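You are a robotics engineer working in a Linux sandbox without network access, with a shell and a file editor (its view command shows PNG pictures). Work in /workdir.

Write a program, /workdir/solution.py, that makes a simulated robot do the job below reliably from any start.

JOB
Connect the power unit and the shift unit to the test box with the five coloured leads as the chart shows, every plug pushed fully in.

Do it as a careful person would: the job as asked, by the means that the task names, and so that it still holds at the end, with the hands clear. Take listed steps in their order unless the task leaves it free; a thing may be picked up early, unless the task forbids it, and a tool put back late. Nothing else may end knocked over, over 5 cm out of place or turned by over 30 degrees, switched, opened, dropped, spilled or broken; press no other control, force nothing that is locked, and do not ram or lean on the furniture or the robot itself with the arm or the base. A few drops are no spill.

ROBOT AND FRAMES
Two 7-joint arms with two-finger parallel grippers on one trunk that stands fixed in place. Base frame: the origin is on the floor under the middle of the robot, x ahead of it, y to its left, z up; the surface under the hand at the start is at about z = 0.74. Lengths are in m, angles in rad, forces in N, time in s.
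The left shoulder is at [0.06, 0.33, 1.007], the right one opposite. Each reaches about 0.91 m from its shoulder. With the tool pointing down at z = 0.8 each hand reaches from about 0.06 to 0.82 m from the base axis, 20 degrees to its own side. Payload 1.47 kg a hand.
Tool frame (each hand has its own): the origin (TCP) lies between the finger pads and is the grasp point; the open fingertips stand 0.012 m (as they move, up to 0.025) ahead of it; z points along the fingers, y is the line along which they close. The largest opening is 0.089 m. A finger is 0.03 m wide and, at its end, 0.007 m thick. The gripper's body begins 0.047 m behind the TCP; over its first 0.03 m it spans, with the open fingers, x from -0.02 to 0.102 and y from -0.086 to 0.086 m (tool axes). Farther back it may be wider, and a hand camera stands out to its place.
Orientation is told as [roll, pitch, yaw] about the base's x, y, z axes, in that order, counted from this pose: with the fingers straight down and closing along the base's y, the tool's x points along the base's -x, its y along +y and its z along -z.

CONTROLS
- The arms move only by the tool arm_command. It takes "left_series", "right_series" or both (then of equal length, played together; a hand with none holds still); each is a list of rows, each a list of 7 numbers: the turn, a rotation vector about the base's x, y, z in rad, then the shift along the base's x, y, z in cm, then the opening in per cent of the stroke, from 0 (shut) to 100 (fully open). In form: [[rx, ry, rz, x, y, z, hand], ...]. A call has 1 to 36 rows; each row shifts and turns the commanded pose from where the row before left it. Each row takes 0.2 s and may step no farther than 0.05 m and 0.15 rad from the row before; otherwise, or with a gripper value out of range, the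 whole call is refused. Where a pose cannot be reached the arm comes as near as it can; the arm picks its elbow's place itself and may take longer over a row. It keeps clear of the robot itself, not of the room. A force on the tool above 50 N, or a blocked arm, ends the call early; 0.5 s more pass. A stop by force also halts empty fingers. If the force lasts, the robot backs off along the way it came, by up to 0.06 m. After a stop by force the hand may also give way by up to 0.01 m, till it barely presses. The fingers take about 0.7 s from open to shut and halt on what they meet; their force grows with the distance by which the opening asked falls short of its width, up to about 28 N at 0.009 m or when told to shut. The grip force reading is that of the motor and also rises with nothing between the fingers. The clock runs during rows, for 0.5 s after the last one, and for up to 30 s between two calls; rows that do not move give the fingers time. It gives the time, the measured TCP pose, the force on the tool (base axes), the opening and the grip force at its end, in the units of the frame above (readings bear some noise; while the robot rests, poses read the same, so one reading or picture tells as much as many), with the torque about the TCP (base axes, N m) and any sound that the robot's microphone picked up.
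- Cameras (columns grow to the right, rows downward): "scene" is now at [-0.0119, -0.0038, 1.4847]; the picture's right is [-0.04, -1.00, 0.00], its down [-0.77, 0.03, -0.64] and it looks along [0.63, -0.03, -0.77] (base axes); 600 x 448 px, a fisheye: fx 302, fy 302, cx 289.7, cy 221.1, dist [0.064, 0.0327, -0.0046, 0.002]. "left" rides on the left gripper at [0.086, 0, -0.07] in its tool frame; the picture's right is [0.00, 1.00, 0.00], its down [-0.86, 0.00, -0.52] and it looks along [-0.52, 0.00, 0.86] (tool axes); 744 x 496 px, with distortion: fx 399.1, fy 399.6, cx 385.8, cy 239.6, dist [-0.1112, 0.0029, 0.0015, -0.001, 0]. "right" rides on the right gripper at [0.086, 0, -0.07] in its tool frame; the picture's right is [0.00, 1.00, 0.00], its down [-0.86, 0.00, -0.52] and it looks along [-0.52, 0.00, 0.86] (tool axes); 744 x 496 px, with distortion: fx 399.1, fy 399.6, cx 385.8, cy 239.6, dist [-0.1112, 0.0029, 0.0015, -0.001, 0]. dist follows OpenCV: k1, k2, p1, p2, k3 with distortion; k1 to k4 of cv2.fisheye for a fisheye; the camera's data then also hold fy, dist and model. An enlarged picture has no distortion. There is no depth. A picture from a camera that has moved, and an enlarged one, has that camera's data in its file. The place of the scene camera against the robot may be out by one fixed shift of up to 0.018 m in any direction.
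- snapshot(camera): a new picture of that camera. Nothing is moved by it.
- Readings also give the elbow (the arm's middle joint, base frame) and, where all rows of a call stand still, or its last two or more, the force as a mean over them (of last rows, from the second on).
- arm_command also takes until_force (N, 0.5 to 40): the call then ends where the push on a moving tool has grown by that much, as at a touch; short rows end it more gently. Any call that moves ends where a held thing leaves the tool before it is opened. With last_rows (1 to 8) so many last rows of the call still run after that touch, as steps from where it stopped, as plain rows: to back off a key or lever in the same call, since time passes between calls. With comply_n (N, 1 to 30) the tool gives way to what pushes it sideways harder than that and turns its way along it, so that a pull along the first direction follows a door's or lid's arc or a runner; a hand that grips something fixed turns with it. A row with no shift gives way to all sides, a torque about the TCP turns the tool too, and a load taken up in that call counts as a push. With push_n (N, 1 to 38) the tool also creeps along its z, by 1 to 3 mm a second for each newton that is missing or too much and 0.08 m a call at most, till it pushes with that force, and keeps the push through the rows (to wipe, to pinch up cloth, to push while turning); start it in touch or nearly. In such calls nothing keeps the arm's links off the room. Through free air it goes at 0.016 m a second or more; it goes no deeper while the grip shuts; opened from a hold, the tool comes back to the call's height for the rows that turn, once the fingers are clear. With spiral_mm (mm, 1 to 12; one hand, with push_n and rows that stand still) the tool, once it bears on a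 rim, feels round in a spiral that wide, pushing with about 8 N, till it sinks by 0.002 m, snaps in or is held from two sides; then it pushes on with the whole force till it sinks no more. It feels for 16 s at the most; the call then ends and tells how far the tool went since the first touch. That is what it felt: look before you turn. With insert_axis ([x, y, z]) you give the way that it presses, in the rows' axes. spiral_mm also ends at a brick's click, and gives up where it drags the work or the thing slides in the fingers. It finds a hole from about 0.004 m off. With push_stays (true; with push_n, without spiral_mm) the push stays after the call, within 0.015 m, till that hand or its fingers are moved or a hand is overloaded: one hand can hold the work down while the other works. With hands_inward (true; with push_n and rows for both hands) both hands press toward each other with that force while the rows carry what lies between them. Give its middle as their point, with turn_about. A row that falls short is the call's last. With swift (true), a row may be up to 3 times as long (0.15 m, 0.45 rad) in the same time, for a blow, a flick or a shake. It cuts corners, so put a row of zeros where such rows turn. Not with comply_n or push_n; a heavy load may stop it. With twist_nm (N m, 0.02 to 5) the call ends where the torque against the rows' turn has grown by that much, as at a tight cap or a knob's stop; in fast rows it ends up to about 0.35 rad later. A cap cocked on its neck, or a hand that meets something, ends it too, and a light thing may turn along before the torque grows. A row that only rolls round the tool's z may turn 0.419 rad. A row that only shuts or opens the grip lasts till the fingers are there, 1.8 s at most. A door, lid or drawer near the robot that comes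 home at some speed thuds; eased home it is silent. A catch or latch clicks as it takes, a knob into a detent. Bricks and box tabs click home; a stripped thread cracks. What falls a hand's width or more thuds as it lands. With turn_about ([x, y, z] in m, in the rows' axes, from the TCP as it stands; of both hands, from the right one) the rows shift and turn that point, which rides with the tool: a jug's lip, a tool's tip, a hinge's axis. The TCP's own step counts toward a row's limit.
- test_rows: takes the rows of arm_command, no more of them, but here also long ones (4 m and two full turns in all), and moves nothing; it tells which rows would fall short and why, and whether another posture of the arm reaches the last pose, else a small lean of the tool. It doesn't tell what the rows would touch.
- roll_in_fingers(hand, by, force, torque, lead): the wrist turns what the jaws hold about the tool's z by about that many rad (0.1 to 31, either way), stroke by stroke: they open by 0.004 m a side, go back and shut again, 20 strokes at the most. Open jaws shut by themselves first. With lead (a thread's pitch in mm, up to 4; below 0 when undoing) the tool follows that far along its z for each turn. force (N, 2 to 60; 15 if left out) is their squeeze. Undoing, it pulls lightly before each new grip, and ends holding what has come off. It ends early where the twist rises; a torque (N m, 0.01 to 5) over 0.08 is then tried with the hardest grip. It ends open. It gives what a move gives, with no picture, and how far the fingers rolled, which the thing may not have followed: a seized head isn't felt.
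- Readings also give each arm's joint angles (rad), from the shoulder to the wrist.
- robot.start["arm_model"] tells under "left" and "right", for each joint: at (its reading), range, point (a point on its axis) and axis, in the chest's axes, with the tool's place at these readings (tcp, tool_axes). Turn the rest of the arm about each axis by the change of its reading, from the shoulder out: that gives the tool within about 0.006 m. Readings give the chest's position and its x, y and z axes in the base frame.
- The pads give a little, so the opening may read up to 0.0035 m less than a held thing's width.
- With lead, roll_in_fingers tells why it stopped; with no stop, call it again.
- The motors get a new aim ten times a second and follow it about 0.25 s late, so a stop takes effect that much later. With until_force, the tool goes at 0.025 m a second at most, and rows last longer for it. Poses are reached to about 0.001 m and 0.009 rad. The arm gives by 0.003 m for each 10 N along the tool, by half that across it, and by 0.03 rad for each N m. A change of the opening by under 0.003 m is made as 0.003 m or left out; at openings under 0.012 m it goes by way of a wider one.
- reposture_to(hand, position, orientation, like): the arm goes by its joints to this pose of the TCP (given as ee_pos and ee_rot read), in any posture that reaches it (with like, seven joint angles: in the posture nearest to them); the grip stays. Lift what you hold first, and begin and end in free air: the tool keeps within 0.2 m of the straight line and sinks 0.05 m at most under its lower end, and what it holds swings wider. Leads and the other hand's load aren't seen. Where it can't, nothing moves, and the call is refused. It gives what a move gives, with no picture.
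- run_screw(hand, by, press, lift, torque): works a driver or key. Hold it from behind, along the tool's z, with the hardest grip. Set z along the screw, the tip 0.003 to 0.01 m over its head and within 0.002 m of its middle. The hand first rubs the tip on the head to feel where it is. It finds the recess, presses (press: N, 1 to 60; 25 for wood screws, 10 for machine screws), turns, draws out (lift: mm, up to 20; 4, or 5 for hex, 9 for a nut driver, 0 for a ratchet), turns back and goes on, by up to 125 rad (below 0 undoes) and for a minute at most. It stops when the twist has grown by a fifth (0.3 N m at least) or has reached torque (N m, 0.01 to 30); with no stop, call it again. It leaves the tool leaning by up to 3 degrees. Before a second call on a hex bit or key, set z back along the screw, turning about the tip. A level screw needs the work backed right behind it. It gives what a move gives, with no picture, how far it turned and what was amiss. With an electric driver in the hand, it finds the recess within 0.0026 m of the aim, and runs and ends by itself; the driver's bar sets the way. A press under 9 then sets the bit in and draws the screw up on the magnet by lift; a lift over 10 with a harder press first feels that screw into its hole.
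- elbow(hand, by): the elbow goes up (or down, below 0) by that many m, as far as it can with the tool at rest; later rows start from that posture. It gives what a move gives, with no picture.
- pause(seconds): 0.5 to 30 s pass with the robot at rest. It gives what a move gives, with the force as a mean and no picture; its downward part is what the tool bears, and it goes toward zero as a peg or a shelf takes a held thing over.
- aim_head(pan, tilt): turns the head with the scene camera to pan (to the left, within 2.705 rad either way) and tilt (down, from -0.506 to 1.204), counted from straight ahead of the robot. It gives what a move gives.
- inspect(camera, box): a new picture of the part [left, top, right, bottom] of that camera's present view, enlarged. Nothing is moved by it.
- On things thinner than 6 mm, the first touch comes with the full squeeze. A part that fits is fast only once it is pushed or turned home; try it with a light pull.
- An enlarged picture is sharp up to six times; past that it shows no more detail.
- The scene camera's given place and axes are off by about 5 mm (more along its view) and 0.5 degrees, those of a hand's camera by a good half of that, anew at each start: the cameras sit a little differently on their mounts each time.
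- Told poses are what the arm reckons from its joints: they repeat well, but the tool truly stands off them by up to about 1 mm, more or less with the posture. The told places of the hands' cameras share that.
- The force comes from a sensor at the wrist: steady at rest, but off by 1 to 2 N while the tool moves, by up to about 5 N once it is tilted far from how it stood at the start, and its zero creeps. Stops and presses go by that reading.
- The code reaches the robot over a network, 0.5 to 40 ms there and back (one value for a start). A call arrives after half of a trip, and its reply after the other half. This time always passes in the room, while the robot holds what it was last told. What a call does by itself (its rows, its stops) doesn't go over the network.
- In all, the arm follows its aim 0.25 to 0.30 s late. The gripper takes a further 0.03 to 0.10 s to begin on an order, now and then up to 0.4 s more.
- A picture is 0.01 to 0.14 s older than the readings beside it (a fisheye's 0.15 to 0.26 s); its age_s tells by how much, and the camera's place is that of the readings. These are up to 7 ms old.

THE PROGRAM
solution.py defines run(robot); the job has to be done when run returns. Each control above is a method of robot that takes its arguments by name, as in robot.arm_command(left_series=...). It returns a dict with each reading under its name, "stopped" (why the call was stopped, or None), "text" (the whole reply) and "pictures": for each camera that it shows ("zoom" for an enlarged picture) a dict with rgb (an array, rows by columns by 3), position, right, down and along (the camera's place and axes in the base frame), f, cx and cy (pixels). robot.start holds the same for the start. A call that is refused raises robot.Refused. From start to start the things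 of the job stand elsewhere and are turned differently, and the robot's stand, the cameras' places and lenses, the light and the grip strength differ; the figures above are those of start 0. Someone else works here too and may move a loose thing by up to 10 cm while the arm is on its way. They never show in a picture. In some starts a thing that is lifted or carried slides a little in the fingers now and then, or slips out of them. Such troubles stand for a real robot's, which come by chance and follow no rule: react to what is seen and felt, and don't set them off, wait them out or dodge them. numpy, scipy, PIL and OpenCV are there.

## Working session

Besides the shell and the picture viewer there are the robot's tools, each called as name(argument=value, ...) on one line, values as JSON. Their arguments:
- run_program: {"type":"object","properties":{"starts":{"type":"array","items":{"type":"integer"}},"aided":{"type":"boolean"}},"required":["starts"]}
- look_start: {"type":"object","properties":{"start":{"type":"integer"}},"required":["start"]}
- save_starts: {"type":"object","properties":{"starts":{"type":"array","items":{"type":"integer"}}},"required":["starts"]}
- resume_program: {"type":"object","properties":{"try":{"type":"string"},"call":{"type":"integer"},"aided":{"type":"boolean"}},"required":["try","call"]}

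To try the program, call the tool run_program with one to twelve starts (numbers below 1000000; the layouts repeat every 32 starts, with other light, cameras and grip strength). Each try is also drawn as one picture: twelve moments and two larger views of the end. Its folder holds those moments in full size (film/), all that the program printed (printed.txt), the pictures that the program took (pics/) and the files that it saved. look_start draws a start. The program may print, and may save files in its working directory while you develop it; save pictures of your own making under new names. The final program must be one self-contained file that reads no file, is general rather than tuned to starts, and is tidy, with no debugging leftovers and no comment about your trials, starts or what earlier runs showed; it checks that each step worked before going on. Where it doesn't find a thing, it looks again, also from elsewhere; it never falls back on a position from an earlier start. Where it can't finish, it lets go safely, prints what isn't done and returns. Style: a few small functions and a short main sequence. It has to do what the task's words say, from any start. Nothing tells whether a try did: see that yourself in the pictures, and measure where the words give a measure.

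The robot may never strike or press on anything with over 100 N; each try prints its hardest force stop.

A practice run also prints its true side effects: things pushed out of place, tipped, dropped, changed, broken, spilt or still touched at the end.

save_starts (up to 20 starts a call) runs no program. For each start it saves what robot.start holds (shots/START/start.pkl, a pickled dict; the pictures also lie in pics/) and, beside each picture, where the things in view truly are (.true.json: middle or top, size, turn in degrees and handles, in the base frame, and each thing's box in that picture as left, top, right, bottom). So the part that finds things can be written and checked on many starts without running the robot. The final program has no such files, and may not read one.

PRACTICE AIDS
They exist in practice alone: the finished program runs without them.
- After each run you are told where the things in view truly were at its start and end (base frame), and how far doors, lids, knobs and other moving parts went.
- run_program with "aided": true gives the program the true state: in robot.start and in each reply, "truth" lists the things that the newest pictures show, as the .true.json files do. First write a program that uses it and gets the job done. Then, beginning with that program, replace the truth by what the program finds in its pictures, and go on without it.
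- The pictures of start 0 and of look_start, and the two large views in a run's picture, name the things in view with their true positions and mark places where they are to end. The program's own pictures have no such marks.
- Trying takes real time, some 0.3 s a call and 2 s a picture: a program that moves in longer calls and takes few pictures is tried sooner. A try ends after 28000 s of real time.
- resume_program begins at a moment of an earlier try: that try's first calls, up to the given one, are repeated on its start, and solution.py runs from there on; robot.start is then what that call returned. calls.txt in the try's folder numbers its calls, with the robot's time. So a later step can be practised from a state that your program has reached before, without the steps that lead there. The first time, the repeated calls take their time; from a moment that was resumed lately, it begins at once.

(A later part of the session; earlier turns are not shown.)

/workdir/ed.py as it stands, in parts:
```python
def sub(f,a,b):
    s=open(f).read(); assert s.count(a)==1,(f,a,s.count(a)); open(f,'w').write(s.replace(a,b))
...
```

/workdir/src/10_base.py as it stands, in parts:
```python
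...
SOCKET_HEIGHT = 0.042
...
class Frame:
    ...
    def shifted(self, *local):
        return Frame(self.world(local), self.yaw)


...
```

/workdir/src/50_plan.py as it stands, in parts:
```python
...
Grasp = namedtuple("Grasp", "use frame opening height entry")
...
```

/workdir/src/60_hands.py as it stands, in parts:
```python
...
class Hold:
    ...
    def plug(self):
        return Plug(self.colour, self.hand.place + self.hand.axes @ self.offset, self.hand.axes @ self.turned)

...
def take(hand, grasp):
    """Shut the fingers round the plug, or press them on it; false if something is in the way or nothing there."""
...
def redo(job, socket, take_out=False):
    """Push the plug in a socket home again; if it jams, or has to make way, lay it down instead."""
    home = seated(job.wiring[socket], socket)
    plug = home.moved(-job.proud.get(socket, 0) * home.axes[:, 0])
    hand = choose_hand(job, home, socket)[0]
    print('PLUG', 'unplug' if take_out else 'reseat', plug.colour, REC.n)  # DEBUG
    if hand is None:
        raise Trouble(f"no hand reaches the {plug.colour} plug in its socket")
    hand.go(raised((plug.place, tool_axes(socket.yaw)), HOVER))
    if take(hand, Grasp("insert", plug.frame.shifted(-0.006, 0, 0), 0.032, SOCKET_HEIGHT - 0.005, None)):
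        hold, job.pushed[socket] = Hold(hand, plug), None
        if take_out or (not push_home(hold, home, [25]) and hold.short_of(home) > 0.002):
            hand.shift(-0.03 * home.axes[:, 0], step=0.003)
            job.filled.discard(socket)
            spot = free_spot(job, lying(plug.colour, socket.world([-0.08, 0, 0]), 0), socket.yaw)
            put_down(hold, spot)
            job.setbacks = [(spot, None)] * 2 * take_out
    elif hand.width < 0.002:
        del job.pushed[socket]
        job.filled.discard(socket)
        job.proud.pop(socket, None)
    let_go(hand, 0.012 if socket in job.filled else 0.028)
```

```bash
cd /workdir && cat src/90_main.py build.sh dev_tail.py ed.py ok.py brief.py t8.py
```

```text
# ---------------------------------------------------------------- the job

def prepare(robot, hands):
    """Find the sockets and read the chart."""
    for hand in hands:
        hand.step_aside()
    boxes, places = survey_boxes(hands, find_test_box(robot))
    panel = Frame([*places[0].mean(0)[:2], BENCH], row_frame(np.concatenate(places)).yaw)
    sockets = [[Frame(place, panel.yaw) for place in box] for box in places]
    return Job(hands, panel, read_chart(robot, [box[0][1] for box in boxes], sockets))


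def look_round(job):
    """Survey the bench; from other places too while plugs are missing."""
    job.survey()
    for back, out in ((0.08, 0.0), (0.04, 0.15), (0.02, -0.04)):
        if job.lost() and not job.loose:
            job.survey(back, out)


def wire_up(job):
    """Look, deal with one plug, and look again, until all are seen to be home."""
    look_round(job)
    for _ in range(50):
        blockers = [socket for plug in job.loose if (socket := blocker(job, plug))]
        if blockers:
            redo(job, blockers[0], take_out=True)
        elif job.loose:
            advance(job, next_plug(job))
        elif job.proud:
            redo(job, next(iter(job.proud)))
        else:
            break
        look_round(job)
    print('! filled', len(job.filled), 'setbacks', len(job.setbacks), 'proud', len(job.proud))  # DEBUG
    undone = [colour for socket, colour in job.wiring.items() if socket not in job.filled or socket in job.proud]
    if undone:
        raise Trouble("these plugs are not fully in: " + ", ".join(undone))


def withdraw(hand):
    """Set down what the hand still holds and take it clear."""
    with suppress(Trouble, hand.robot.Refused):
        if hand.opening == 0:
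            lower(hand, (hand.place, hand.axes), 0.002)
        if hand.place[2] < HOVER - 0.01:
            let_go(hand, 0.02)
        hand.step_aside()


def run(robot):
    hands = [Hand(robot, side) for side in SIDES]
    try:
        wire_up(prepare(robot, hands))
        print("All five leads are connected as the chart shows.")
    except (Trouble, robot.Refused) as trouble:
        print("Not done:", trouble)
        print("! Not done:", trouble)  # DEBUG
    for hand in hands:
        withdraw(hand)
#!/bin/bash
cd /workdir
cat src/[0-9]*.py > sol.py
if [ "$1" = final ]; then grep -v '# DEBUG$' sol.py > solution.py; else cat sol.py dev_tail.py > solution.py; fi
python3 -c "import solution"

# ======== development wrapper
import pickle as _pickle, time as _time, traceback as _tb
class _Rec:
    def __init__(s, robot):
        s._r=robot; s.start=robot.start; s.Refused=robot.Refused; s.log=[]; s.n=0
        s.truth=robot.start.get('truth')
    def __getattr__(s,name):
        f=getattr(s._r,name)
        def call(**kw):
            s.n+=1
            r=f(**kw)
            if r.get('truth'): s.truth=r['truth']
            q=dict(r); q['pictures']={c:{k:v for k,v in p.items() if k!='rgb'} for c,p in r['pictures'].items()}
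            s.log.append((name,kw,q))
            return r
        return call
_run=run
def run(robot):
    global REC
    np.set_printoptions(precision=4,suppress=True,linewidth=200)
    REC=rec=_Rec(robot)
    import io,sys
    out=sys.stdout; f=open('log.txt','w'); sys.stdout=f
    t=_time.process_time()
    try: _run(rec)
    except Exception:
        _tb.print_exc(file=f); _tb.print_exc(file=out)
    finally:
        print('cpu',_time.process_time()-t)
        sys.stdout=out; f.close()
        _pickle.dump((robot.start,rec.log),open('rec.pkl','wb'))
        print(''.join(l for l in open('log.txt') if l.startswith('!'))[-1200:])
def truth_of(plug):
    ts=[t for t in (REC.truth or []) if t['name']==plug.colour+' plug']
    if not ts: return ''
    mid=plug.world([0.006,0,0])
    t=min(ts,key=lambda t:np.linalg.norm(mid-t['centre']))
    return 'truth d=%s dyaw=%.0f tilt=%s'%(np.round(1000*(np.array(t['centre'])-mid)@plug.axes,1),np.degrees(wrapped(np.radians(t['yaw']+90)-plug.frame.yaw)),t.get('tilt'))
def restore(robot,d):
    import sys; sys.path.insert(0,'/workdir')
    from tools import Replay
    r=Replay('/workdir/runs/'+d); job=prepare(r,[Hand(r,s) for s in SIDES])
    for h in job.hands: h.robot=robot; h.read(robot.start); h.opening=h.width if h.width>0.025 else 0
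    job.pushed={s:None for s in job.wiring}
    return job
def sub(f,a,b):
    s=open(f).read(); assert s.count(a)==1,(f,a,s.count(a)); open(f,'w').write(s.replace(a,b))
def between(f,a,b,new):
    s=open(f).read(); i=s.index(a); j=s.index(b,i) if b else len(s); open(f,'w').write(s[:i]+new+s[j:])
B,PA,C,P,L,H,M=('src/%s.py'%n for n in ('10_base','20_panel','30_chart','40_plugs','50_plan','60_hands','90_main'))
# judge tries by the true end places that the aided replies gave
import sys,glob,pickle,numpy as np,re
for d in sorted(glob.glob('runs/%s_*'%sys.argv[1]),key=lambda d:int(d.split('start')[1])):
    t=open(d+'/log.txt').read()
    print(d[5:],'attempts',t.count('PLUG '),'slide',t.count("'slide'"),'drag',t.count("'drag'"),'lift',t.count("'lift'"),'none',t.count('grasp None'),'hung',t.count('hung'),'reseat',t.count('reseat'),t.splitlines()[-1])
import sys,re,glob
# one line per attempt, only for attempts with something unusual
for d in sorted(glob.glob('runs/%s_*'%sys.argv[1])):
    if len(sys.argv)>2 and d.split('start')[1] not in sys.argv[2:]: continue
    txt=open(d+'/log.txt').read(); print('==',d); last=None
    for k,b in enumerate(txt.split('PLUG ')[1:]):
        L=[l.strip() for l in b.splitlines() if not re.match(r'\s*(loose|effort|cpu|!)',l)]
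        def odd(l):
            m=re.search(r'truth d=\[(.*?)\] dyaw=(\S+) tilt=(\d+)',l)
            if l.startswith('check'): return float(l.split()[2])>1.5 or abs(float(l.split()[3]))>3
            if m and (max(abs(float(x)) for x in m[1].split())>2.4 or abs(float(m[2]))>3 or abs(int(m[3])-90)>2): return True
            if l.startswith('grasp'): return 'ok' not in l
            if l.startswith('down'): return 'None' not in l or abs(float(l.split()[1]))>0.002
            if l.startswith('width'): return abs(float(l.split()[1])-0.018)>0.0006
            if l.startswith('pushed'): return 'snap' not in l or 'pushed 22' not in l
            if l.startswith('fit'): return float(l.split()[2])<0.94
            return not l.startswith(('peek','close'))
        O=[l for l in L[1:] if odd(l)]
        key=L[0][:18]+str([o[:8] for o in O])
        if O and key!=last:
            O=[re.sub(r' +',' ',re.sub(r'(\d\.\d{3})\d+',r'\1',re.sub(r"truth |stopped in row \d+ \(\w+ hand\): |; the commanded pose is now the measured one|the force on the tool changed by as much as was asked.*? got|\['heard: snap'\]$",'',l)))[:110] for l in O]
            print(k,re.sub(r'(\d\.\d{3})\d+',r'\1',L[0]),'|',' | '.join(O))
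        last=key
# offline: survey + planning on recorded pictures
import sys,time,re,io,contextlib
from tools import *
import solution as S
from solution import *
np.set_printoptions(precision=3,suppress=True,linewidth=200)
class T: truth=None; n=0
S.REC=T
def setup(d):
    r=rep(d); r.i=0; job=prepare(r,[Hand(r,s) for s in SIDES]); job.pushed={s:None for s in job.wiring}; return r,job
def feed(job,r,n):
    ks=sorted(r.file)
    a,b=[(a,b) for a,b in zip(ks,ks[1:]) if b==a+1 and r.log[a][1]['camera']=='left' and r.log[b][1]['camera']=='right' and b<n][-1]
    T.truth=(r.log[a][2].get('truth') or [])+(r.log[b][2].get('truth') or [])
    for h,i in zip(job.hands,(a,b)):
        h.go=lambda *a,**k:True
        h.look=lambda p,i=i,h=h:View(r.reply(i)['pictures']['zoom']).correct(h.mount)
    job.survey()
def closeup(job,r,n,plug):
    i=min(k for k in r.file if k>=n); h=job.hands[r.log[i][1]['camera']=='right']
    h.look=lambda p:View(r.reply(i)['pictures']['zoom']).correct(h.mount)
    return close_look(job,h,plug,0)
def case(d,n):
    r,job=setup(d); t=time.time()
    with contextlib.redirect_stdout(io.StringIO()): feed(job,r,n); nx=next_plug(job)
    m=re.search(r'PLUG (\w+) \w+ \[(.*?)\] .* %d '%n,open('runs/%s/log.txt'%d).read()); at=np.array(m[2].split(),float)
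    print(d,n,len(job.filled),len(job.loose),'next',nx.colour,job.panel.local(nx.place)[:2])
    p=min([p for p in job.loose if p.colour==m[1]],key=lambda p:np.linalg.norm(job.panel.local(p.place)[:2]-at))
    p,g=closeup(job,r,n,p)
    if g: print('   spot',1000*(free_spot(job,p,p.frame.yaw,g if g.use in ('drag','slide') else None).place-p.place)[:2],round(time.time()-t,1))
if __name__=='__main__':
    for a in sys.argv[1:]: d,n=a.split(':'); case(d,int(n))
```

```bash
cd /workdir && cat src/30_chart.py src/40_plugs.py
```

```text
# ---------------------------------------------------------------- the chart

def lettering(picture):
    """The dark print on the bright field in a picture, cut to size, with its aspect."""
    grey = picture.min(2)
    field = next(blobs(grey > 0.82 * np.percentile(grey, 75)))
    inside = cv2.fillConvexPoly(np.zeros(grey.shape, np.uint8), cv2.convexHull(cv2.findNonZero(np.uint8(field))), 1)
    inside = cv2.erode(inside, np.ones((5, 5)), borderValue=0) > 0
    ink = np.clip(1 - grey / np.median(grey[field]), 0, 1) * inside
    x, y, width, height = cv2.boundingRect(np.uint8(ink > 0.45 * ink.max()))
    ink = cv2.GaussianBlur(cv2.resize(ink[y:y + height, x:x + width], (48, 16), interpolation=cv2.INTER_AREA), (0, 0), 1)
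    return (ink - ink.mean()).ravel() / (ink.std() * np.sqrt(ink.size) + 1e-6), np.log(width / height)


def socket_label(view, socket):
    return lettering(view.sample(view.rgb, face_points(socket.shifted(0, 0, 0.0205), 0.0225, 0.008, 0.0003)))


def match_print(cells, labels):
    """For each cell of the chart the label with the same print, or None if in doubt."""
    alike = np.array([[ink @ other - 0.3 * abs(aspect - its) for other, its in labels] for ink, aspect in cells])
    rows, chosen = linear_sum_assignment(-alike)
    clear = (alike[rows, chosen] > 0.5) & (alike.argmax(1) == chosen)
    return chosen if clear.sum() >= len(cells) - 1 else None


def chart_picture(robot, panel, wide):
    """The chart under its blue title bar, as seen square on."""
    wall = panel.shifted(0.25, 0, 0.15)
    view, points = head_view(robot, wall.place, 0.55), face_points(wall, 0.45, 0.3, 0.002)
    red, green, blue = cv2.split(view.sample(view.rgb, points))
    title = np.uint8((blue > 1.5 * red + 10) & (blue > 1.25 * green))
    title = next(blobs(cv2.morphologyEx(title, cv2.MORPH_CLOSE, np.ones((1, 21)))), None)
    if title is None:
        return None
    local = wall.local(points[title])
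    width = np.ptp(local[:, 1])
    middle = wall.shifted(0, local[:, 1].min() + width / 2, local[:, 2].max() - 0.42 * width)
    view = head_view(robot, middle.place, wide * width / np.linalg.norm(middle.place - view.place))
    return view.sample(view.rgb, face_points(middle, 0.62 * width, 0.52 * width, width / 700, CHART_LEAN))


def chart_rows(picture):
    """For each row of the chart: the port's print, the bar's colour and the number's print."""
    grey = cv2.GaussianBlur(picture.min(2), (0, 0), 1)
    paper = (grey > 0.82 * cv2.dilate(grey, np.ones((9, 9)))) & (grey > 0.6 * np.percentile(grey, 90))
    _, _, stats, _ = cv2.connectedComponentsWithStats(np.uint8(paper), connectivity=4)
    cells = [box[:4] for box in stats[1:] if 80 < box[2] < 290 and 40 < box[3] < 100 and box[4] > 0.4 * box[2] * box[3]]
    ports, numbers = ([cell for cell in cells if (cell[2] > 170) == wide] for wide in (True, False))
    if not len(ports) == len(numbers) == len(COLOURS):
        return []
    rows = []
    for port, number in zip(*(sorted(column, key=lambda cell: cell[1]) for column in (ports, numbers))):
        port_cell, number_cell = (picture[y:y + height, x:x + width] for x, y, width, height in (port, number))
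        x, y = port[0] + port[2] + 25, port[1] + port[3] // 2
        bar = np.median(picture[y - 6:y + 7, x - 10:x + 11], (0, 1)) / np.median(port_cell, (0, 1))
        rows.append((lettering(port_cell), bar, lettering(number_cell)))
    return rows


def read_chart(robot, views, sockets):
    """The colour of the lead that belongs in each socket."""
    inputs, ports = sockets[0], sockets[1] + sockets[2]
    labels = [[socket_label(view, socket) for socket in box] for view, box in zip(views, sockets)]
    for wide in (0.62, 0.75, 0.55):
        picture = chart_picture(robot, row_frame(np.array([socket.place for socket in inputs])), wide)
        rows = chart_rows(picture) if picture is not None else []
        if not rows:
            continue
        names, bars, numbers = zip(*rows)
        names, numbers = match_print(names, labels[1] + labels[2]), match_print(numbers, labels[0])
        _, colours = linear_sum_assignment(np.linalg.norm(np.array(bars)[:, None] - list(COLOURS.values()), axis=2))
        if names is not None and numbers is not None:
            return {socket: list(COLOURS)[colour] for colour, name, number in zip(colours, names, numbers)
                    for socket in (ports[name], inputs[number])}
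    raise Trouble("the chart cannot be read")

# ---------------------------------------------------------------- finding plugs

def cone(*sections):
    """Points round the x axis, for each section given as (x, radius)."""
    angles = np.arange(8) * np.pi / 4
    return np.array([[x, radius * np.cos(a), radius * np.sin(a)] for x, radius in sections for a in angles])


class Plug:
    """A plug, with the middle of its body as origin and its nose along x."""

    SHELL = lattice(*np.outer(BODY / 2, [-1, 1])).reshape(-1, 3)
    NOSE = lattice([0.018, TIP], [-0.0057, 0.0057], [-0.0038, 0.0038]).reshape(-1, 3)
    BOOT = cone((-0.018, 0.0045), (-0.028, 0.003))
    TAIL = cone((-0.028, 0.0023), (-0.045, 0.0023))
    BESIDE_TAIL = lattice([-0.048, -0.030], [-0.011, 0.011], 0).reshape(-1, 3)

    def __init__(self, colour, place, axes):
        self.colour, self.place, self.axes = colour, np.array(place, float), axes
        self.frame = Frame(place, np.arctan2(axes[1, 0], axes[0, 0]))

    def world(self, local):
        return self.place + np.asarray(local) @ self.axes.T

    def outline(self):
        """Points that cover the plug as seen from above; in a socket, also the stiff start of its cable."""
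        top = lattice(span(0.018, 0.003), [-0.009, 0, 0.009], 0.007).reshape(-1, 3)
        stiff = lattice(np.arange(-0.06, -0.028, 0.004), 0, 0).reshape(-1, 3)
        return self.world(np.vstack([top, self.NOSE, self.BOOT] + [stiff] * int(self.place[2] > BENCH + 0.03)))

    def moved(self, shift=(0, 0, 0), rotation=(0, 0, 0)):
        """The plug shifted and turned in the base's axes."""
        return Plug(self.colour, self.place + shift, cv2.Rodrigues(np.array(rotation, float))[0] @ self.axes)


def lying(colour, place, yaw):
    return Plug(colour, [*place[:2], BENCH + BODY[2] / 2], turn(yaw))


def seated(colour, socket):
    return Plug(colour, socket.world([-BODY[0] / 2, 0, 0]), turn(socket.yaw))


class Sight:
    """A picture of the bench, sorted by the colours of the leads."""

    def __init__(self, view, mat_points):
        redness, blueness, light = cv2.split(tints(view, mat_points))
        masks = {"red": ramp(redness, 0.6, 0.2), "yellow": ramp(-blueness, 0.35, 0.2), "blue": ramp(blueness, 0.38, 0.15)}
        plain = 1 - np.max(list(masks.values()), axis=0)
        grey = ramp(redness + blueness, 0.19, 0.08)
        masks["white"] = plain * np.maximum(grey * ramp(light, -0.1, 0.1), ramp(light, 0.35, 0.08))
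        masks["black"] = plain * np.maximum(grey * ramp(-light, 0.1, 0.1), ramp(-light, 0.8, 0.12))
        self.view, self.masks, self.known = view, masks, np.ones(light.shape, bool)

    def draw(self, image, plug, parts, value, corner=(0, 0)):
        for part in parts:
            outline = cv2.convexHull(np.int32(np.clip(self.view.pixels(plug.world(part)) - corner, -9000, 9000) * 16))
            cv2.fillConvexPoly(image, outline, value, cv2.LINE_AA, 4)
        return image

    def keep(self, where):
        self.masks = {colour: mask * where for colour, mask in self.masks.items()}
        self.known &= where

    def erase(self, plug, margin=0.002):
        """Take a known plug out of the masks."""
        size = 2 * int(margin * self.view.f / np.linalg.norm(plug.place - self.view.place)) + 3
        shape = self.draw(np.zeros(self.view.rgb.shape[:2], np.uint8), plug, [Plug.SHELL, Plug.NOSE, Plug.BOOT], 255)
        self.keep(cv2.dilate(shape, np.ones((size, size))) < 128)

    def erase_beyond(self, edge):
        """Take out of the masks what is seen beyond the y axis of this frame."""
        pixels = np.indices(self.view.rgb.shape[1::-1]).T
        self.keep(edge.local(self.view.on_level(pixels, edge.place[2]))[..., 0] < 0)

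    def cable(self, colour, points):
        """Those points of a grid that a cable of this colour covers."""
        return points[cv2.blur(self.view.sample(self.masks[colour], points), (2, 2)) > 0.6]

    def tail(self, plug):
        """Frames along the cable behind a plug, heading for it; it is followed on under other cables."""
        frames, bends = [plug.frame.shifted(-0.028, 0, -0.004)], span(0.45, 0.15)
        own, frame = self.masks[plug.colour], frames[0]
        likely = np.float32(own + 0.4 * (sum(self.masks.values()) - own + ~self.known))
        probe = lattice(-np.arange(0.002, 0.014, 0.002), [-0.001, 0.001], 0).reshape(-1, 3)
        for _ in range(20):
            onward = [Frame(frame.place, frame.yaw + bend) for bend in bends]
            seen = self.view.sample(likely, np.array([way.world(probe) for way in onward])).mean(1) - 0.3 * abs(bends)
            if seen.max() < 0.15:
                break
            frame = onward[seen.argmax()].shifted(-0.005, 0, 0)
            if self.view.sample(own, frame.world([probe + [0.007, 0, 0]])).mean() > 0.15:
                frames.append(frame)
        return frames

    def judge(self, near):
        """A function that rates poses near the given plug: 1 for a perfect match."""
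        size = self.view.rgb.shape[1::-1]
        pixels = self.view.pixels(near.place + lattice([-0.05, 0.05], [-0.05, 0.05], [-0.01, 0.01])).reshape(-1, 2)
        low, high = (np.clip(corner, 0, size).astype(int) for corner in (pixels.min(0), pixels.max(0)))
        if (high - low).min() < 5:
            return lambda plug: -1.0
        window = np.s_[low[1]:high[1], low[0]:high[0]]
        masks = {colour: mask[window] for colour, mask in self.masks.items()}
        own, dark = (1.4 * masks[colour] + 0.6 * sum(masks.values()) for colour in (near.colour, "black"))
        known = np.float32(self.known[window])
        evidence = cv2.merge([own - known, dark - known, own + 2 * known - 3, -1.5 * masks[near.colour]])
        layers = (Plug.BESIDE_TAIL, 3), (Plug.TAIL, 2), (Plug.NOSE, 1), (Plug.SHELL, 0), (Plug.BOOT, 1)

        def shape(plug):
            image = np.zeros(evidence.shape, np.uint8)
            for part, channel in layers:
                self.draw(image, plug, [part], 255 * np.eye(4)[channel], low)
            return image.astype(np.float32)

        area = shape(near)[..., :3].sum() + 1
        return lambda plug: float(np.vdot(shape(plug), evidence) / area)

    def find(self, colour, place):
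        """The best match of a plug lying at about this place, and its rating."""
        rate = self.judge(lying(colour, place, 0))
        yaws = np.arange(-np.pi, np.pi, np.pi / 12)
        return either_way(rate, max((lying(colour, place, yaw) for yaw in yaws), key=rate))

    def find_all(self, colour, points):
        """Matches of plugs over a grid of points on the bench."""
        step = np.linalg.norm(points[0, 1] - points[0, 0])
        density = cv2.GaussianBlur(self.view.sample(self.masks[colour], points + 0.01 * UP), (0, 0), 0.007 / step)
        peaks = np.argwhere((density > 0.45) & (density == cv2.dilate(density, np.ones((int(0.02 / step),) * 2))))
        peaks = sorted(map(tuple, peaks), key=lambda peak: -density[peak])[:4]
        return [self.find(colour, points[peak]) for peak in peaks]


def polish(rate, plug):
    """The best rated pose that the plug reaches by sliding and turning on its level, and its rating."""
    def pose(steps):
        return plug.moved([0.003 * steps[0], 0.003 * steps[1], 0], 0.15 * steps[2] * UP)

    fit = minimize(lambda steps: -rate(pose(steps)), np.zeros(3), method="Nelder-Mead",
                   options={"initial_simplex": np.eye(4, 3, -1), "xatol": 0.03, "fatol": 0.002})
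    return pose(fit.x), -fit.fun


def either_way(rate, plug):
    """The better match of the plug and of the plug turned round, and its rating."""
    matches = [polish(rate, plug.moved(rotation=angle * UP)) for angle in (0, np.pi)]
    return max(matches, key=lambda match: match[1] + 0.05 * np.cos(match[0].frame.yaw))


def slippage(view, plug):
    """By how much a held plug is tilted nose down and raised, going by its cross edges."""
    logs = np.log(cv2.blur(cv2.GaussianBlur(view.rgb, (0, 0), 2), (9, 1)) + 8)
    slope = np.sqrt(np.minimum(abs(cv2.Sobel(logs, cv2.CV_32F, 0, 1)).max(2), 0.27))
    sides, middle = [-0.0075, -0.0068, 0.0068, 0.0075], [-0.003, -0.001, 0.001, 0.003]
    edges = np.vstack([lattice(*edge).reshape(-1, 3) for edge in (
        (TIP, middle, 0.0036), (0.0177, sides + middle, 0.0067), (-0.0177, middle, 0.0067), (-0.0177, sides, -0.0067))])
    tilts, rises = span(0.5, 0.02), span(0.011, 0.0004)
    poses = np.array([plug.moved(rotation=tilt * plug.axes[:, 1]).world(edges) for tilt in tilts])
    fits = view.sample(slope, poses[:, None] + rises[:, None, None] * plug.axes[:, 2]).mean(2)
    tilt, rise = np.unravel_index(fits.argmax(), fits.shape)
    print('   fit', round(-np.degrees(tilts[tilt])), round(fits[abs(tilts) < 0.07][:, abs(rises) < 0.004].max() / fits.max(), 2), round(1000 * rises[rise], 1), truth_of(plug))  # DEBUG
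    if fits[abs(tilts) < 0.07][:, abs(rises) < 0.004].max() > 0.93 * fits.max():
        return 0.0, 0.0
    return tilts[tilt], rises[rise]
```

```bash
cd /workdir && cat > /tmp/e.py <<'EOF'
from ed import *
sub(H,'''    if take(hand, Grasp("insert", plug.frame.shifted(-0.006, 0, 0), 0.032, SOCKET_HEIGHT - 0.005, None)):
''','''    grasp = Grasp("redo", plug.frame.shifted(-0.006, 0, 0), 0.032, SOCKET_HEIGHT - 0.005, None)
    if take(hand, grasp):
''')
sub(H,'''            job.setbacks = [(spot, None)] * 2 * take_out
''','''            job.setbacks = [(spot, grasp)] * 2
''')
EOF
PYTHONPATH=. python3 /tmp/e.py && ./build.sh && python3 t8.py 028_start46:374 028_start14:221; awk 'length>120 && !/DEBUG/ {print FILENAME": "FNR": "length}' src/*.py
```

```text
028_start46 374 9 1 next black [-0.032 -0.295]
   close [ 1.2 -6. ] -28.0 0.32 truth d=[-1.1 -2.1  0. ] dyaw=-1 tilt=90
   grasp None 17
028_start14 221 5 5 next white [-0.065 -0.015]
   close [ 0.1 -1.6] 6.2 0.67 truth d=[-1.5  1.1  3. ] dyaw=-1 tilt=72
   grasp (85, -21.0, 0.0, [0.0, -18.0], 'lift') 14
   spot [-75.  -12.5] 0.7
src/30_chart.py: 12: 121
src/40_plugs.py: 50: 122
src/50_plan.py: 274: 122
```

run_program(starts=[14,46,78,110,65,97], aided=true)

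```text
start 14: the program ran to its end; ended at 753 s after 419 calls; force stops 0; side effects: none; picture: runs/030_start14/film.png
truly, at the start (base frame, m): red lead middle [0.353, 0.184, 0.743]; red plug middle [0.468, 0.229, 0.747], turned -82.0 degrees; red plug middle [0.476, 0.173, 0.747], turned -82.0 degrees; yellow lead middle [0.377, 0.061, 0.743]; yellow plug middle [0.486, 0.115, 0.747], turned -74.0 degrees; yellow plug middle [0.501, 0.062, 0.747], turned -81.0 degrees; blue lead middle [0.383, -0.059, 0.743]; blue plug middle [0.507, -0.07, 0.747], turned -81.0 degrees; blue plug middle [0.496, -0.014, 0.747], turned -85.0 degrees; white lead middle [0.408, -0.2, 0.744]; white plug middle [0.538, -0.193, 0.747], turned -78.0 degrees; white plug middle [0.508, -0.142, 0.747], turned -79.0 degrees; black lead middle [0.395, -0.239, 0.744]; black plug middle [0.499, -0.31, 0.747], turned -110.0 degrees; black plug middle [0.515, -0.25, 0.747], turned -111.0 degrees
truly, at the end (base frame, m): red lead middle [0.457, 0.104, 0.768]; red plug middle [0.563, 0.213, 0.782], turned -89.0 degrees; red plug middle [0.563, -0.005, 0.782], turned -91.0 degrees; yellow lead middle [0.448, 0.1, 0.762]; yellow plug middle [0.563, 0.157, 0.782], turned -90.0 degrees; yellow plug middle [0.563, 0.04, 0.782], turned -90.0 degrees; blue lead middle [0.454, -0.152, 0.765]; blue plug middle [0.563, -0.245, 0.782], turned -90.0 degrees; blue plug middle [0.563, -0.05, 0.782], turned -90.0 degrees; white lead middle [0.466, -0.216, 0.77]; white plug middle [0.563, -0.344, 0.782], turned -91.0 degrees; white plug middle [0.563, -0.095, 0.782], turned -90.0 degrees; black lead middle [0.45, -0.218, 0.761]; black plug middle [0.563, -0.295, 0.782],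 turned -90.0 degrees; black plug middle [0.563, -0.14, 0.782], turned -89.0 degrees
! filled 10 setbacks 3 proud 0

start 46: the program ran to its end; ended at 752 s after 417 calls; force stops 0; side effects: none; picture: runs/030_start46/film.png
truly, at the start (base frame, m): red lead middle [0.353, 0.184, 0.743]; red plug middle [0.468, 0.229, 0.747], turned -82.0 degrees; red plug middle [0.476, 0.173, 0.747], turned -82.0 degrees; yellow lead middle [0.377, 0.061, 0.743]; yellow plug middle [0.486, 0.115, 0.747], turned -74.0 degrees; yellow plug middle [0.501, 0.062, 0.747], turned -81.0 degrees; blue lead middle [0.383, -0.059, 0.743]; blue plug middle [0.507, -0.07, 0.747], turned -81.0 degrees; blue plug middle [0.496, -0.014, 0.747], turned -85.0 degrees; white lead middle [0.408, -0.2, 0.744]; white plug middle [0.538, -0.193, 0.747], turned -78.0 degrees; white plug middle [0.508, -0.142, 0.747], turned -79.0 degrees; black lead middle [0.395, -0.239, 0.744]; black plug middle [0.499, -0.31, 0.747], turned -110.0 degrees; black plug middle [0.515, -0.25, 0.747], turned -111.0 degrees
truly, at the end (base frame, m): red lead middle [0.457, 0.104, 0.768]; red plug middle [0.563, 0.213, 0.782], turned -89.0 degrees; red plug middle [0.563, -0.005, 0.782], turned -91.0 degrees; yellow lead middle [0.448, 0.099, 0.762]; yellow plug middle [0.563, 0.157, 0.782], turned -90.0 degrees; yellow plug middle [0.563, 0.04, 0.782], turned -90.0 degrees; blue lead middle [0.454, -0.151, 0.766]; blue plug middle [0.563, -0.245, 0.782], turned -90.0 degrees; blue plug middle [0.563, -0.05, 0.782], turned -90.0 degrees; white lead middle [0.465, -0.22, 0.769]; white plug middle [0.563, -0.345, 0.782], turned -91.0 degrees; white plug middle [0.563, -0.095, 0.782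], turned -90.0 degrees; black lead middle [0.451, -0.21, 0.762]; black plug middle [0.563, -0.295, 0.782], turned -91.0 degrees; black plug middle [0.563, -0.14, 0.782], turned -89.0 degrees
! filled 10 setbacks 3 proud 0

start 78: the program ran to its end; ended at 984 s after 517 calls; force stops 0; side effects: none; picture: runs/030_start78/film.png
truly, at the start (base frame, m): red lead middle [0.353, 0.184, 0.743]; red plug middle [0.468, 0.229, 0.747], turned -82.0 degrees; red plug middle [0.476, 0.173, 0.747], turned -82.0 degrees; yellow lead middle [0.377, 0.061, 0.743]; yellow plug middle [0.486, 0.115, 0.747], turned -74.0 degrees; yellow plug middle [0.501, 0.062, 0.747], turned -81.0 degrees; blue lead middle [0.383, -0.059, 0.743]; blue plug middle [0.507, -0.07, 0.747], turned -81.0 degrees; blue plug middle [0.496, -0.014, 0.747], turned -85.0 degrees; white lead middle [0.408, -0.2, 0.744]; white plug middle [0.538, -0.193, 0.747], turned -78.0 degrees; white plug middle [0.508, -0.142, 0.747], turned -79.0 degrees; black lead middle [0.395, -0.239, 0.744]; black plug middle [0.499, -0.31, 0.747], turned -110.0 degrees; black plug middle [0.515, -0.25, 0.747], turned -111.0 degrees
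truly, at the end (base frame, m): red lead middle [0.458, 0.104, 0.768]; red plug middle [0.563, 0.213, 0.782], turned -89.0 degrees; red plug middle [0.563, -0.005, 0.782], turned -91.0 degrees; yellow lead middle [0.448, 0.099, 0.762]; yellow plug middle [0.563, 0.157, 0.782], turned -90.0 degrees; yellow plug middle [0.563, 0.04, 0.782], turned -90.0 degrees; blue lead middle [0.462, -0.147, 0.775]; blue plug middle [0.563, -0.245, 0.782], turned -90.0 degrees; blue plug middle [0.563, -0.05, 0.782], turned -90.0 degrees; white lead middle [0.471, -0.211, 0.773]; white plug middle [0.563, -0.344, 0.782], turned -92.0 degrees; white plug middle [0.563, -0.095, 0.782], turned -90.0 degrees; black lead middle [0.45, -0.218, 0.762]; black plug middle [0.563, -0.294, 0.782], turned -91.0 degrees; black plug middle [0.563, -0.14, 0.782], turned -89.0 degrees
! filled 10 setbacks 5 proud 0

start 110: the program ran to its end; ended at 585 s after 321 calls; force stops 0; side effects: none; picture: runs/030_start110/film.png
truly, at the start (base frame, m): red lead middle [0.353, 0.184, 0.743]; red plug middle [0.468, 0.229, 0.747], turned -82.0 degrees; red plug middle [0.476, 0.173, 0.747], turned -82.0 degrees; yellow lead middle [0.377, 0.061, 0.743]; yellow plug middle [0.486, 0.115, 0.747], turned -74.0 degrees; yellow plug middle [0.501, 0.062, 0.747], turned -81.0 degrees; blue lead middle [0.383, -0.059, 0.743]; blue plug middle [0.507, -0.07, 0.747], turned -81.0 degrees; blue plug middle [0.496, -0.014, 0.747], turned -85.0 degrees; white lead middle [0.408, -0.2, 0.744]; white plug middle [0.538, -0.193, 0.747], turned -78.0 degrees; white plug middle [0.508, -0.142, 0.747], turned -79.0 degrees; black lead middle [0.395, -0.239, 0.744]; black plug middle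 [0.499, -0.31, 0.747], turned -110.0 degrees; black plug middle [0.515, -0.25, 0.747], turned -111.0 degrees
truly, at the end (base frame, m): red lead middle [0.458, 0.104, 0.767]; red plug middle [0.563, 0.213, 0.782], turned -90.0 degrees; red plug middle [0.563, -0.005, 0.782], turned -91.0 degrees; yellow lead middle [0.448, 0.1, 0.762]; yellow plug middle [0.563, 0.157, 0.782], turned -90.0 degrees; yellow plug middle [0.563, 0.04, 0.782], turned -90.0 degrees; blue lead middle [0.454, -0.149, 0.765]; blue plug middle [0.563, -0.245, 0.782], turned -90.0 degrees; blue plug middle [0.562, -0.05, 0.781], turned -89.0 degrees; white lead middle [0.465, -0.22, 0.767]; white plug middle [0.563, -0.345, 0.782], turned -90.0 degrees; white plug middle [0.563, -0.095, 0.782], turned -89.0 degrees; black lead middle [0.45, -0.216, 0.763]; black plug middle [0.563, -0.295, 0.782], turned -90.0 degrees; black plug middle [0.562, -0.14, 0.782], turned -90.0 degrees
! filled 10 setbacks 3 proud 0

start 65: the program ran to its end; ended at 439 s after 262 calls; force stops 0; side effects: none; picture: runs/030_start65/film.png
truly, at the start (base frame, m): red lead middle [0.33, 0.372, 0.743]; red plug middle [0.442, 0.321, 0.747], turned -128.0 degrees; red plug middle [0.408, 0.276, 0.747], turned -128.0 degrees; yellow lead middle [0.296, 0.19, 0.743]; yellow plug middle [0.418, 0.177, 0.747], turned -109.0 degrees; yellow plug middle [0.399, 0.124, 0.747], turned -109.0 degrees; blue lead middle [0.282, 0.014, 0.743]; blue plug middle [0.406, 0.014, 0.747], turned -77.0 degrees; blue plug middle [0.393, 0.068, 0.747], turned -77.0 degrees; white lead middle [0.267, -0.114, 0.744]; white plug middle [0.39, -0.117, 0.748], turned -78.0 degrees; white plug middle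 [0.379, -0.062, 0.747], turned -80.0 degrees; black lead middle [0.304, -0.166, 0.744]; black plug middle [0.392, -0.252, 0.747], turned -120.0 degrees; black plug middle [0.422, -0.204, 0.747], turned -122.0 degrees
truly, at the end (base frame, m): red lead middle [0.359, 0.154, 0.763]; red plug middle [0.463, 0.263, 0.782], turned -90.0 degrees; red plug middle [0.463, 0.045, 0.782], turned -91.0 degrees; yellow lead middle [0.348, 0.149, 0.763]; yellow plug middle [0.463, 0.207, 0.782], turned -90.0 degrees; yellow plug middle [0.463, 0.09, 0.782], turned -91.0 degrees; blue lead middle [0.354, -0.097, 0.767]; blue plug middle [0.463, -0.195, 0.782], turned -90.0 degrees; blue plug middle [0.463, 0.0, 0.782], turned -90.0 degrees; white lead middle [0.365, -0.17, 0.767]; white plug middle [0.463, -0.294, 0.782], turned -91.0 degrees; white plug middle [0.463, -0.045, 0.782], turned -89.0 degrees; black lead middle [0.35, -0.167, 0.763]; black plug middle [0.463, -0.245, 0.782], turned -90.0 degrees; black plug middle [0.463, -0.09, 0.782], turned -90.0 degrees
! filled 10 setbacks 0 proud 0

start 97: the program ran to its end; ended at 443 s after 254 calls; force stops 0; side effects: none; picture: runs/030_start97/film.png
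truly, at the start (base frame, m): red lead middle [0.33, 0.372, 0.743]; red plug middle [0.442, 0.321, 0.747], turned -128.0 degrees; red plug middle [0.408, 0.276, 0.747], turned -128.0 degrees; yellow lead middle [0.296, 0.19, 0.743]; yellow plug middle [0.418, 0.177, 0.747], turned -109.0 degrees; yellow plug middle [0.399, 0.124, 0.747], turned -109.0 degrees; blue lead middle [0.282, 0.014, 0.743]; blue plug middle [0.406, 0.014, 0.747], turned -77.0 degrees; blue plug middle [0.393, 0.068, 0.747], turned -77.0 degrees; white lead middle [0.267, -0.114, 0.744]; white plug middle [0.39, -0.117, 0.748], turned -78.0 degrees; white plug middle [0.379, -0.062, 0.747], turned -80.0 degrees; black lead middle [0.304, -0.166, 0.744]; black plug middle [0.392, -0.252, 0.747], turned -120.0 degrees; black plug middle [0.422, -0.204, 0.747], turned -122.0 degrees
truly, at the end (base frame, m): red lead middle [0.359, 0.154, 0.763]; red plug middle [0.463, 0.263, 0.782], turned -90.0 degrees; red plug middle [0.463, 0.045, 0.782], turned -90.0 degrees; yellow lead middle [0.348, 0.149, 0.762]; yellow plug middle [0.463, 0.207, 0.782], turned -90.0 degrees; yellow plug middle [0.463, 0.09, 0.782], turned -90.0 degrees; blue lead middle [0.354, -0.098, 0.767]; blue plug middle [0.463, -0.195, 0.782], turned -90.0 degrees; blue plug middle [0.463, 0.0, 0.782], turned -90.0 degrees; white lead middle [0.365, -0.17, 0.767]; white plug middle [0.463, -0.295, 0.782], turned -91.0 degrees; white plug middle [0.463, -0.045, 0.782], turned -89.0 degrees; black lead middle [0.35, -0.168, 0.763]; black plug middle [0.463, -0.245, 0.782], turned -90.0 degrees; black plug middle [0.463, -0.09, 0.782], turned -89.0 degrees
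! filled 10 setbacks 0 proud 0
```

```bash
cd /workdir && python3 ok.py 030 && python3 brief.py 030 | cut -c1-330
```

```text
030_start14 attempts 19 slide 2 drag 4 lift 0 none 0 hung 0 reseat 0 cpu 14.419250534
030_start46 attempts 19 slide 2 drag 4 lift 1 none 0 hung 0 reseat 0 cpu 14.631819189
030_start65 attempts 10 slide 0 drag 0 lift 0 none 0 hung 0 reseat 0 cpu 9.345041586
030_start78 attempts 24 slide 3 drag 4 lift 3 none 0 hung 1 reseat 0 cpu 18.085699791
030_start97 attempts 10 slide 0 drag 0 lift 0 none 0 hung 0 reseat 0 cpu 9.004179021
030_start110 attempts 14 slide 0 drag 1 lift 1 none 0 hung 0 reseat 1 cpu 11.20178152
== runs/030_start110
0 black right [-0.065  -0.198] -21 -> -0.09 45 | pushed 22 [-5. -1.5 -0.1] [] 0.018 it sank and bears again, or is held from two sides | pushed 28 [-1.1 -1.4 -0.7] ['heard: snap'] 0.018 it sank and bears again, or is held from two sides
2 blue right [-0.074 -0.021] 10 -> -0.195 86 | fit 17 0.79 -6.8 d=[-2.2 0.4 -4.2] dyaw=-0 tilt=110 | park [ 0.502 -0.070] 9 | carry [ 0.498 -0.070 0.780] [ 0.497 -0.070 0.768] 0.018
5 blue left [-0.080  0.016] 52 -> -0.0 143 | fit 2 1.0 -0.8 d=[-0.4 0.2 -0.6] dyaw=-0 tilt=93 | fit 2 1.0 0.0 d=[ 0.3 -1. -0.5] dyaw=0 tilt=93
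6 white right [-0.066 -0.097] 46 -> -0.045 164 | grasp (81, -21.0, -0.0, [-6.0, -6.0], 'lift') 14 | swept [0.4 0. ] None | park [ 0.522 -0.195] 0 | carry [ 0.492 -0.161 0.804] [ 0.501 -0.195 0.767] 0.018
7 white right [-0.065 -0.097] 47 -> -0.045 184 | grasp (80, -53.0, 0.0, False, 'drag') 14 | width 0.003 | shove [ 0. -38.] [ -0. -38.]
9 red left [-0.106   0.220] 9 -> 0.045 222 | fit 3 1.0 0.0 d=[ 0.3 -0.3 0.1] dyaw=0 tilt=93
13 reseat black 306 | pushed 25 [ 2.2 -0.1 0.8] [] 0.018 None | All five leads are connected as the chart shows.
== runs/030_start14
0 black right [-0.065  -0.198] -21 -> -0.091 45 | pushed 22 [-1.9 0.9 -0. ] [] 0.018 it sank and bears again, or is held from two sides | pushed 28 [ 0.6 0.7 -0.4] ['heard: snap'] 0.018 it sank and bears again, or is held from two sides
1 black right [-0.078 -0.257] -33 -> -0.245 66 | fit 5 0.99 -0.4 d=[-0.7 0.3 0.3] dyaw=-0 tilt=93
5 white right [-0.029  -0.069] 9 -> -0.045 148 | grasp (110, -25.0, 5.0, False, 'slide') 14 | press 0.013 True | shove [-25. 12.] [-25. 11.]
6 white right [-0.025 -0.037] 37 -> -0.045 165 | grasp (87, -38.0, -0.0, False, 'drag') 14 | width 0.003 | shove [-37. -12.] [-35. -12.]
7 white right [-0.028 -0.022] 49 -> -0.045 184 | grasp (104, -13.0, 0.0, False, 'slide') 14 | press 0.013 True | shove [-37. -25.] [-37. -23.]
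8 white right [-0.042 -0.024] 45 -> -0.045 202 | carry [ 0.516 -0.086 0.797 ] [ 0.515 -0.095 0.806 ] 0.018 | park [ 0.519 -0.099] 0 | carry [ 0.516 -0.085 0.798] [ 0.502 -0.099 0.770] 0.018
13 white right [-0.038 -0.018] 47 -> -0.045 306 | grasp (75, -38.0, -0.0, False, 'drag') 14 | width 0.003 | shove [-25. -25.] [-25. -25.]
14 white right [-0.035  -0.018] 50 -> -0.045 325 | grasp (115, -38.0, 0.0, False, 'drag') 14 | down -0.000  | width 0.003 | shove [-37. -25.] [-37. -23.]
15 unplug blue 342 | park [ 0.482 -0.049] 0 | check blue -48.5 -32.5 -0.03 d=[-75.8 2.9 -35.2] dyaw=41 tilt=90
16 white right [-0.043  -0.015] 53 -> -0.045 360 | grasp (75, -38.0, 0.0, False, 'drag') 14 | down -0.000  | width 0.003 | shove [-25. -25.] [-25. -25.] | check blue -59.0 21.3 0.0 d=[-74.8 2.9 -35.2] dyaw=41 tilt=90
18 blue left [-0.091 -0.002] 42 -> 0.0 398 | All five leads are connected as the chart shows.
== runs/030_start46
5 white right [-0.029 -0.063] 14 -> -0.045 147 | grasp (100, 7.0, 0.0, False, 'slide') 14 | press 0.013 True | shove [-25. 12.] [-24. 11.]
6 white left [-0.021 -0.026] -136 -> -0.045 166 FLIP | grasp (149, -43.0, 0.0, [-6.0, 24.0], 'drag') 9 | swept [ 0.2 -0.2] None | width 0.003 | shove [-37. -12.] [-36. -12.]
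7 white left [-0.035 -0.02  ] 49 -> -0.045 186 | grasp (75, -38.0, 0.0, False, 'drag') 15 | width 0.003 | shove [-37. -25.] [-36. -24.]
8 white left [-0.043 -0.010] 54 -> -0.045 203 | grasp (106, -17.0, 0.0, False, 'slide') 15 | press 0.013 True | shove [-25. -38.] [-23. -37.]
13 white right [-0.043  -0.020] 46 -> -0.045 305 | grasp (76, -25.0, 0.0, False, 'lift') 14 | park [ 0.520 -0.096] 0 | carry [ 0.516 -0.089 0.791] [ 0.496 -0.096 0.766] 0.017
14 white right [-0.039 -0.020] 47 -> -0.045 322 | grasp (112, -93.0, 2.0, [0.0, 0.0], 'drag') 14 | swept [1. 0.7] None | down -0.000  | width 0.003 | shove [-25. -25.] [-25. -25.]
15 unplug blue 342 | park [ 0.495 -0.051] 0 | check blue -38.7 15.9 -0.03 d=[-63.3 4.1 -35.7] dyaw=40 tilt=90
16 white right [-0.028 -0.024] 47 -> -0.045 358 | grasp (82, -43.0, -0.0, False, 'drag') 14 | down 0.000  | width 0.003 | shove [-37. -12.] [-36. -12.] | check blue -71.3 35.0 0.0 d=[-63.3 4.1 -35.7] dyaw=40 tilt=90
17 white right [-0.063 -0.038] 49 -> -0.045 375 | check blue -40.0 -54.4 0.0 d=[-63.3 4.1 -35.7] dyaw=41 tilt=90
18 blue left [-0.080 -0.002] 40 -> -0.0 396 | All five leads are connected as the chart shows.
== runs/030_start65
5 black right [-0.088 -0.245] -40 -> -0.245 154 | swept [ 0.4 -0.1] None
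9 red left [-0.055  0.258] 49 -> 0.263 241 | All five leads are connected as the chart shows.
== runs/030_start78
0 black right [-0.064 -0.199] -21 -> -0.089 45 | pushed 22 [-0.7 -0.9 -0.6] [] 0.018 it sank and bears again, or is held from two sides | pushed 28 [ 1.6 -0.7 -1.2] ['heard: snap'] 0.018 it sank and bears again, or is held from two sides
1 black right [-0.078 -0.257] -32 -> -0.246 66 | check black -3.0 3.2 0.6 d=[-0.2 -0.7 -1.1] dyaw=-1 tilt=89
2 blue right [-0.073  -0.021] 9 -> -0.195 86 | close [2.2 0.3] 0.0 0.86 d=[-3. 0.9 0. ] dyaw=-0 tilt=90 | fit 0 1.0 0.8 d=[-3.1 0.9 0.5] dyaw=-0 tilt=89 | fit -2 1.0 0.8 d=[-3. 0.9 -0.3] dyaw=0 tilt=89
3 blue left [-0.080  0.016] 53 -> -0.0 106 | check black -2.7 3.3 0.62 d=[-0.2 -0.7 -1.1] dyaw=-1 tilt=89
4 white right [-0.040 -0.148] 17 -> -0.296 127 | close [1.3 0.7] 0.0 0.84 d=[-2.5 1.8 0. ] dyaw=-0 tilt=90
5 white right [-0.028 -0.069] 11 -> -0.045 148 | grasp (111, -25.0, 5.0, False, 'slide') 14 | press 0.014 True | shove [-25. 12.] [-25. 11.]
6 white left [-0.021 -0.033] -140 -> -0.045 167 FLIP | grasp (146, -1.0, -0.0, False, 'slide') 8 | press 0.013 True | shove [-37. -12.] [-36. -12.] | check black -4.5 3.3 0.61 d=[-0.2 -0.7 -1.1] dyaw=0 tilt=90
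7 white right [-0.038 -0.026] 45 -> -0.045 185 | close [3.1 0. ] -0.2 0.84 d=[-2.2 2.7 0. ] dyaw=-1 tilt=90 | grasp (78, -38.0, -0.0, False, 'drag') 15 | width 0.003 | shove [-100. -12.] [-100. -10.] | hung [ 4.1 0. -0.7] [ 0.418 -0.114 0.794] | check black -4.3 3.2 0.6 d=[-0.2 -0.7 -1.1] dyaw=0 tilt=90
8 white right [-0.138  0.034] 100 -> -0.045 207 FLIP | close [1.4 0.5] -0.2 0.8 d=[3. 0.8 0. ] dyaw=0 tilt=90 | grasp (64, -5.0, -0.0, False, 'lift') 21 | park [ 0.472 -0.115] 48 | carry [ 0.469 -0.119 0.766] [ 0.47 -0.118 0.766] 0.018 | check black -2.6 4.0 0.63 d=[-0.2 -0.7 -1.1] dyaw=0 tilt=90 | check white 2.0 0.6 0.69 d=[-4
9 white right [-0.087  -0.020] 51 -> -0.045 225 | close [ 5.3 -0.7] -0.6 0.54 d=[-2.3 3.1 0. ] dyaw=-0 tilt=89 | swept [0.1 0.2] None | fit 6 0.55 10.8 d=[16.3 1. 1. ] dyaw=-0 tilt=86 | park [ 0.517 -0.092] 0
10 red left [-0.103  0.221] 9 -> 0.045 246 | check black -4.4 3.2 0.6 d=[-0.2 -0.7 -1.1] dyaw=0 tilt=90
11 red left [-0.103  0.262 ] 62 -> 0.263 267 | check black -3.8 3.5 0.61 d=[-0.2 -0.7 -1.1] dyaw=0 tilt=90
12 yellow left [-0.093  0.162] 16 -> 0.207 288 | check black -4.2 3.4 0.6 d=[-0.2 -0.7 -1.1] dyaw=0 tilt=90
13 yellow left [-0.049  0.102] -19 -> 0.089 309 | check black -3.5 3.6 0.62 d=[-0.2 -0.7 -1.1] dyaw=0 tilt=90
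14 white right [-0.026 -0.023] 36 -> -0.045 330 | close [ 3.3 -0.5] -1.3 0.82 d=[-3.1 3.2 0. ] dyaw=0 tilt=88 | grasp (115, -38.0, -0.0, False, 'drag') 15 | down 0.000  | width 0.002 | shove [-37. -25.] [-37. -23.] | check black -4.4 3.2 0.6 d=[-0.2 -0.7 -1.1] dyaw=0 tilt=90
15 white right [-0.050 -0.021] 40 -> -0.045 347 | close [3.3 0.5] 0.6 0.83 d=[-2.9 3.1 0. ] dyaw=0 tilt=88 | grasp (73, -21.0, 0.0, False, 'lift') 15 | park [ 0.514 -0.094] 0 | carry [ 0.510 -0.083 0.796] [ 0.493 -0.094 0.767] 0.018 | check black -4.2 3.1 0.6 d=[-0.2 -0.7 -1.1] dyaw=0 tilt=90
16 white right [-0.047  -0.018] 42 -> -0.045 364 | close [3.6 0.4] 0.5 0.8 d=[-3.3 2.2 1. ] dyaw=-1 tilt=87 | grasp (102, -17.0, -0.0, False, 'slide') 15 | press 0.014 True | shove [-50. -38.] [-50. -38.] | check black -4.1 3.4 0.6 d=[-0.2 -0.7 -1.1] dyaw=0 tilt=90
17 white right [-0.074 -0.009] 51 -> -0.045 384 | close [3.3 0. ] 0.2 0.83 d=[-2.1 2.9 1. ] dyaw=0 tilt=88 | swept [-0.8 0.1] None | fit -13 0.96 6.8 d=[3.9 0.2 0.7] dyaw=-1 tilt=86 | fit -7 0.82 7.2 d=[ 3.2 -0.2 0.3] dyaw=-1 tilt=86 | park [ 0.502 -0.095] 0 | carry [ 0.486 -0.095 0.767] [ 0.486 -0.095 0.767] 0.018 | check black
18 unplug blue 407 | park [ 0.482 -0.050] 1 | check blue -47.6 13.7 -0.05 d=[-24.8 13.3 -35.4] dyaw=22 tilt=90 | check black -4.5 3.6 0.59 d=[-0.2 -0.7 -1.1] dyaw=0 tilt=90
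19 white right [-0.040 -0.016] 42 -> -0.045 423 | close [ 3.3 -0.3] -0.5 0.86 d=[-2.2 3.3 0. ] dyaw=-1 tilt=90 | grasp (76, -43.0, -0.0, False, 'drag') 15 | down 0.000  | width 0.003 | shove [-25. -25.] [-25. -25.] | check blue 36.4 -12.4 0.56 d=[-31. 0.4 -35.4] dyaw=27 tilt=90 | check black -4.5 3.2 0.59 d=[-0.2 -0.7 -1.1] dyaw
20 white right [-0.062 -0.035] 36 -> -0.045 440 | close [2.4 0.4] -0.4 0.86 d=[-2.2 2.9 0. ] dyaw=-1 tilt=90 | grasp (75, -38.0, 0.0, False, 'drag') 15 | width 0.003 | shove [-37. -12.] [-36. -12.] | check black -4.3 3.4 0.6 d=[-0.2 -0.7 -1.1] dyaw=0 tilt=90
21 blue left [-0.052 -0.011] -159 -> -0.0 459 FLIP | grasp (66, 3.0, 0.0, False, 'lift') 10 | park [ 0.459 -0.036] 16 | check blue -47.8 -25.4 -0.02 d=[-92.8 18.9 -35.4] dyaw=35 tilt=90 | check black -4.1 3.3 0.58 d=[-0.2 -0.7 -1.1] dyaw=0 tilt=90
22 white left [-0.079 -0.015] 54 -> -0.045 475 | check blue -47.4 -24.7 -0.03 d=[-91.8 18.9 -35.4] dyaw=34 tilt=90 | check black -4.3 3.5 0.61 d=[-0.2 -0.7 -1.1] dyaw=0 tilt=90
23 blue left [-0.106  0.012] 35 -> -0.0 496 | check black -3.9 3.3 0.61 d=[-0.2 -0.7 -1.1] dyaw=0 tilt=90 | All five leads are connected as the chart shows.
== runs/030_start97
3 black right [-0.088 -0.246] -40 -> -0.245 105 | swept [-0.6 0.1] None
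9 red left [-0.053  0.263 ] 48 -> 0.263 233 | All five leads are connected as the chart shows.
```

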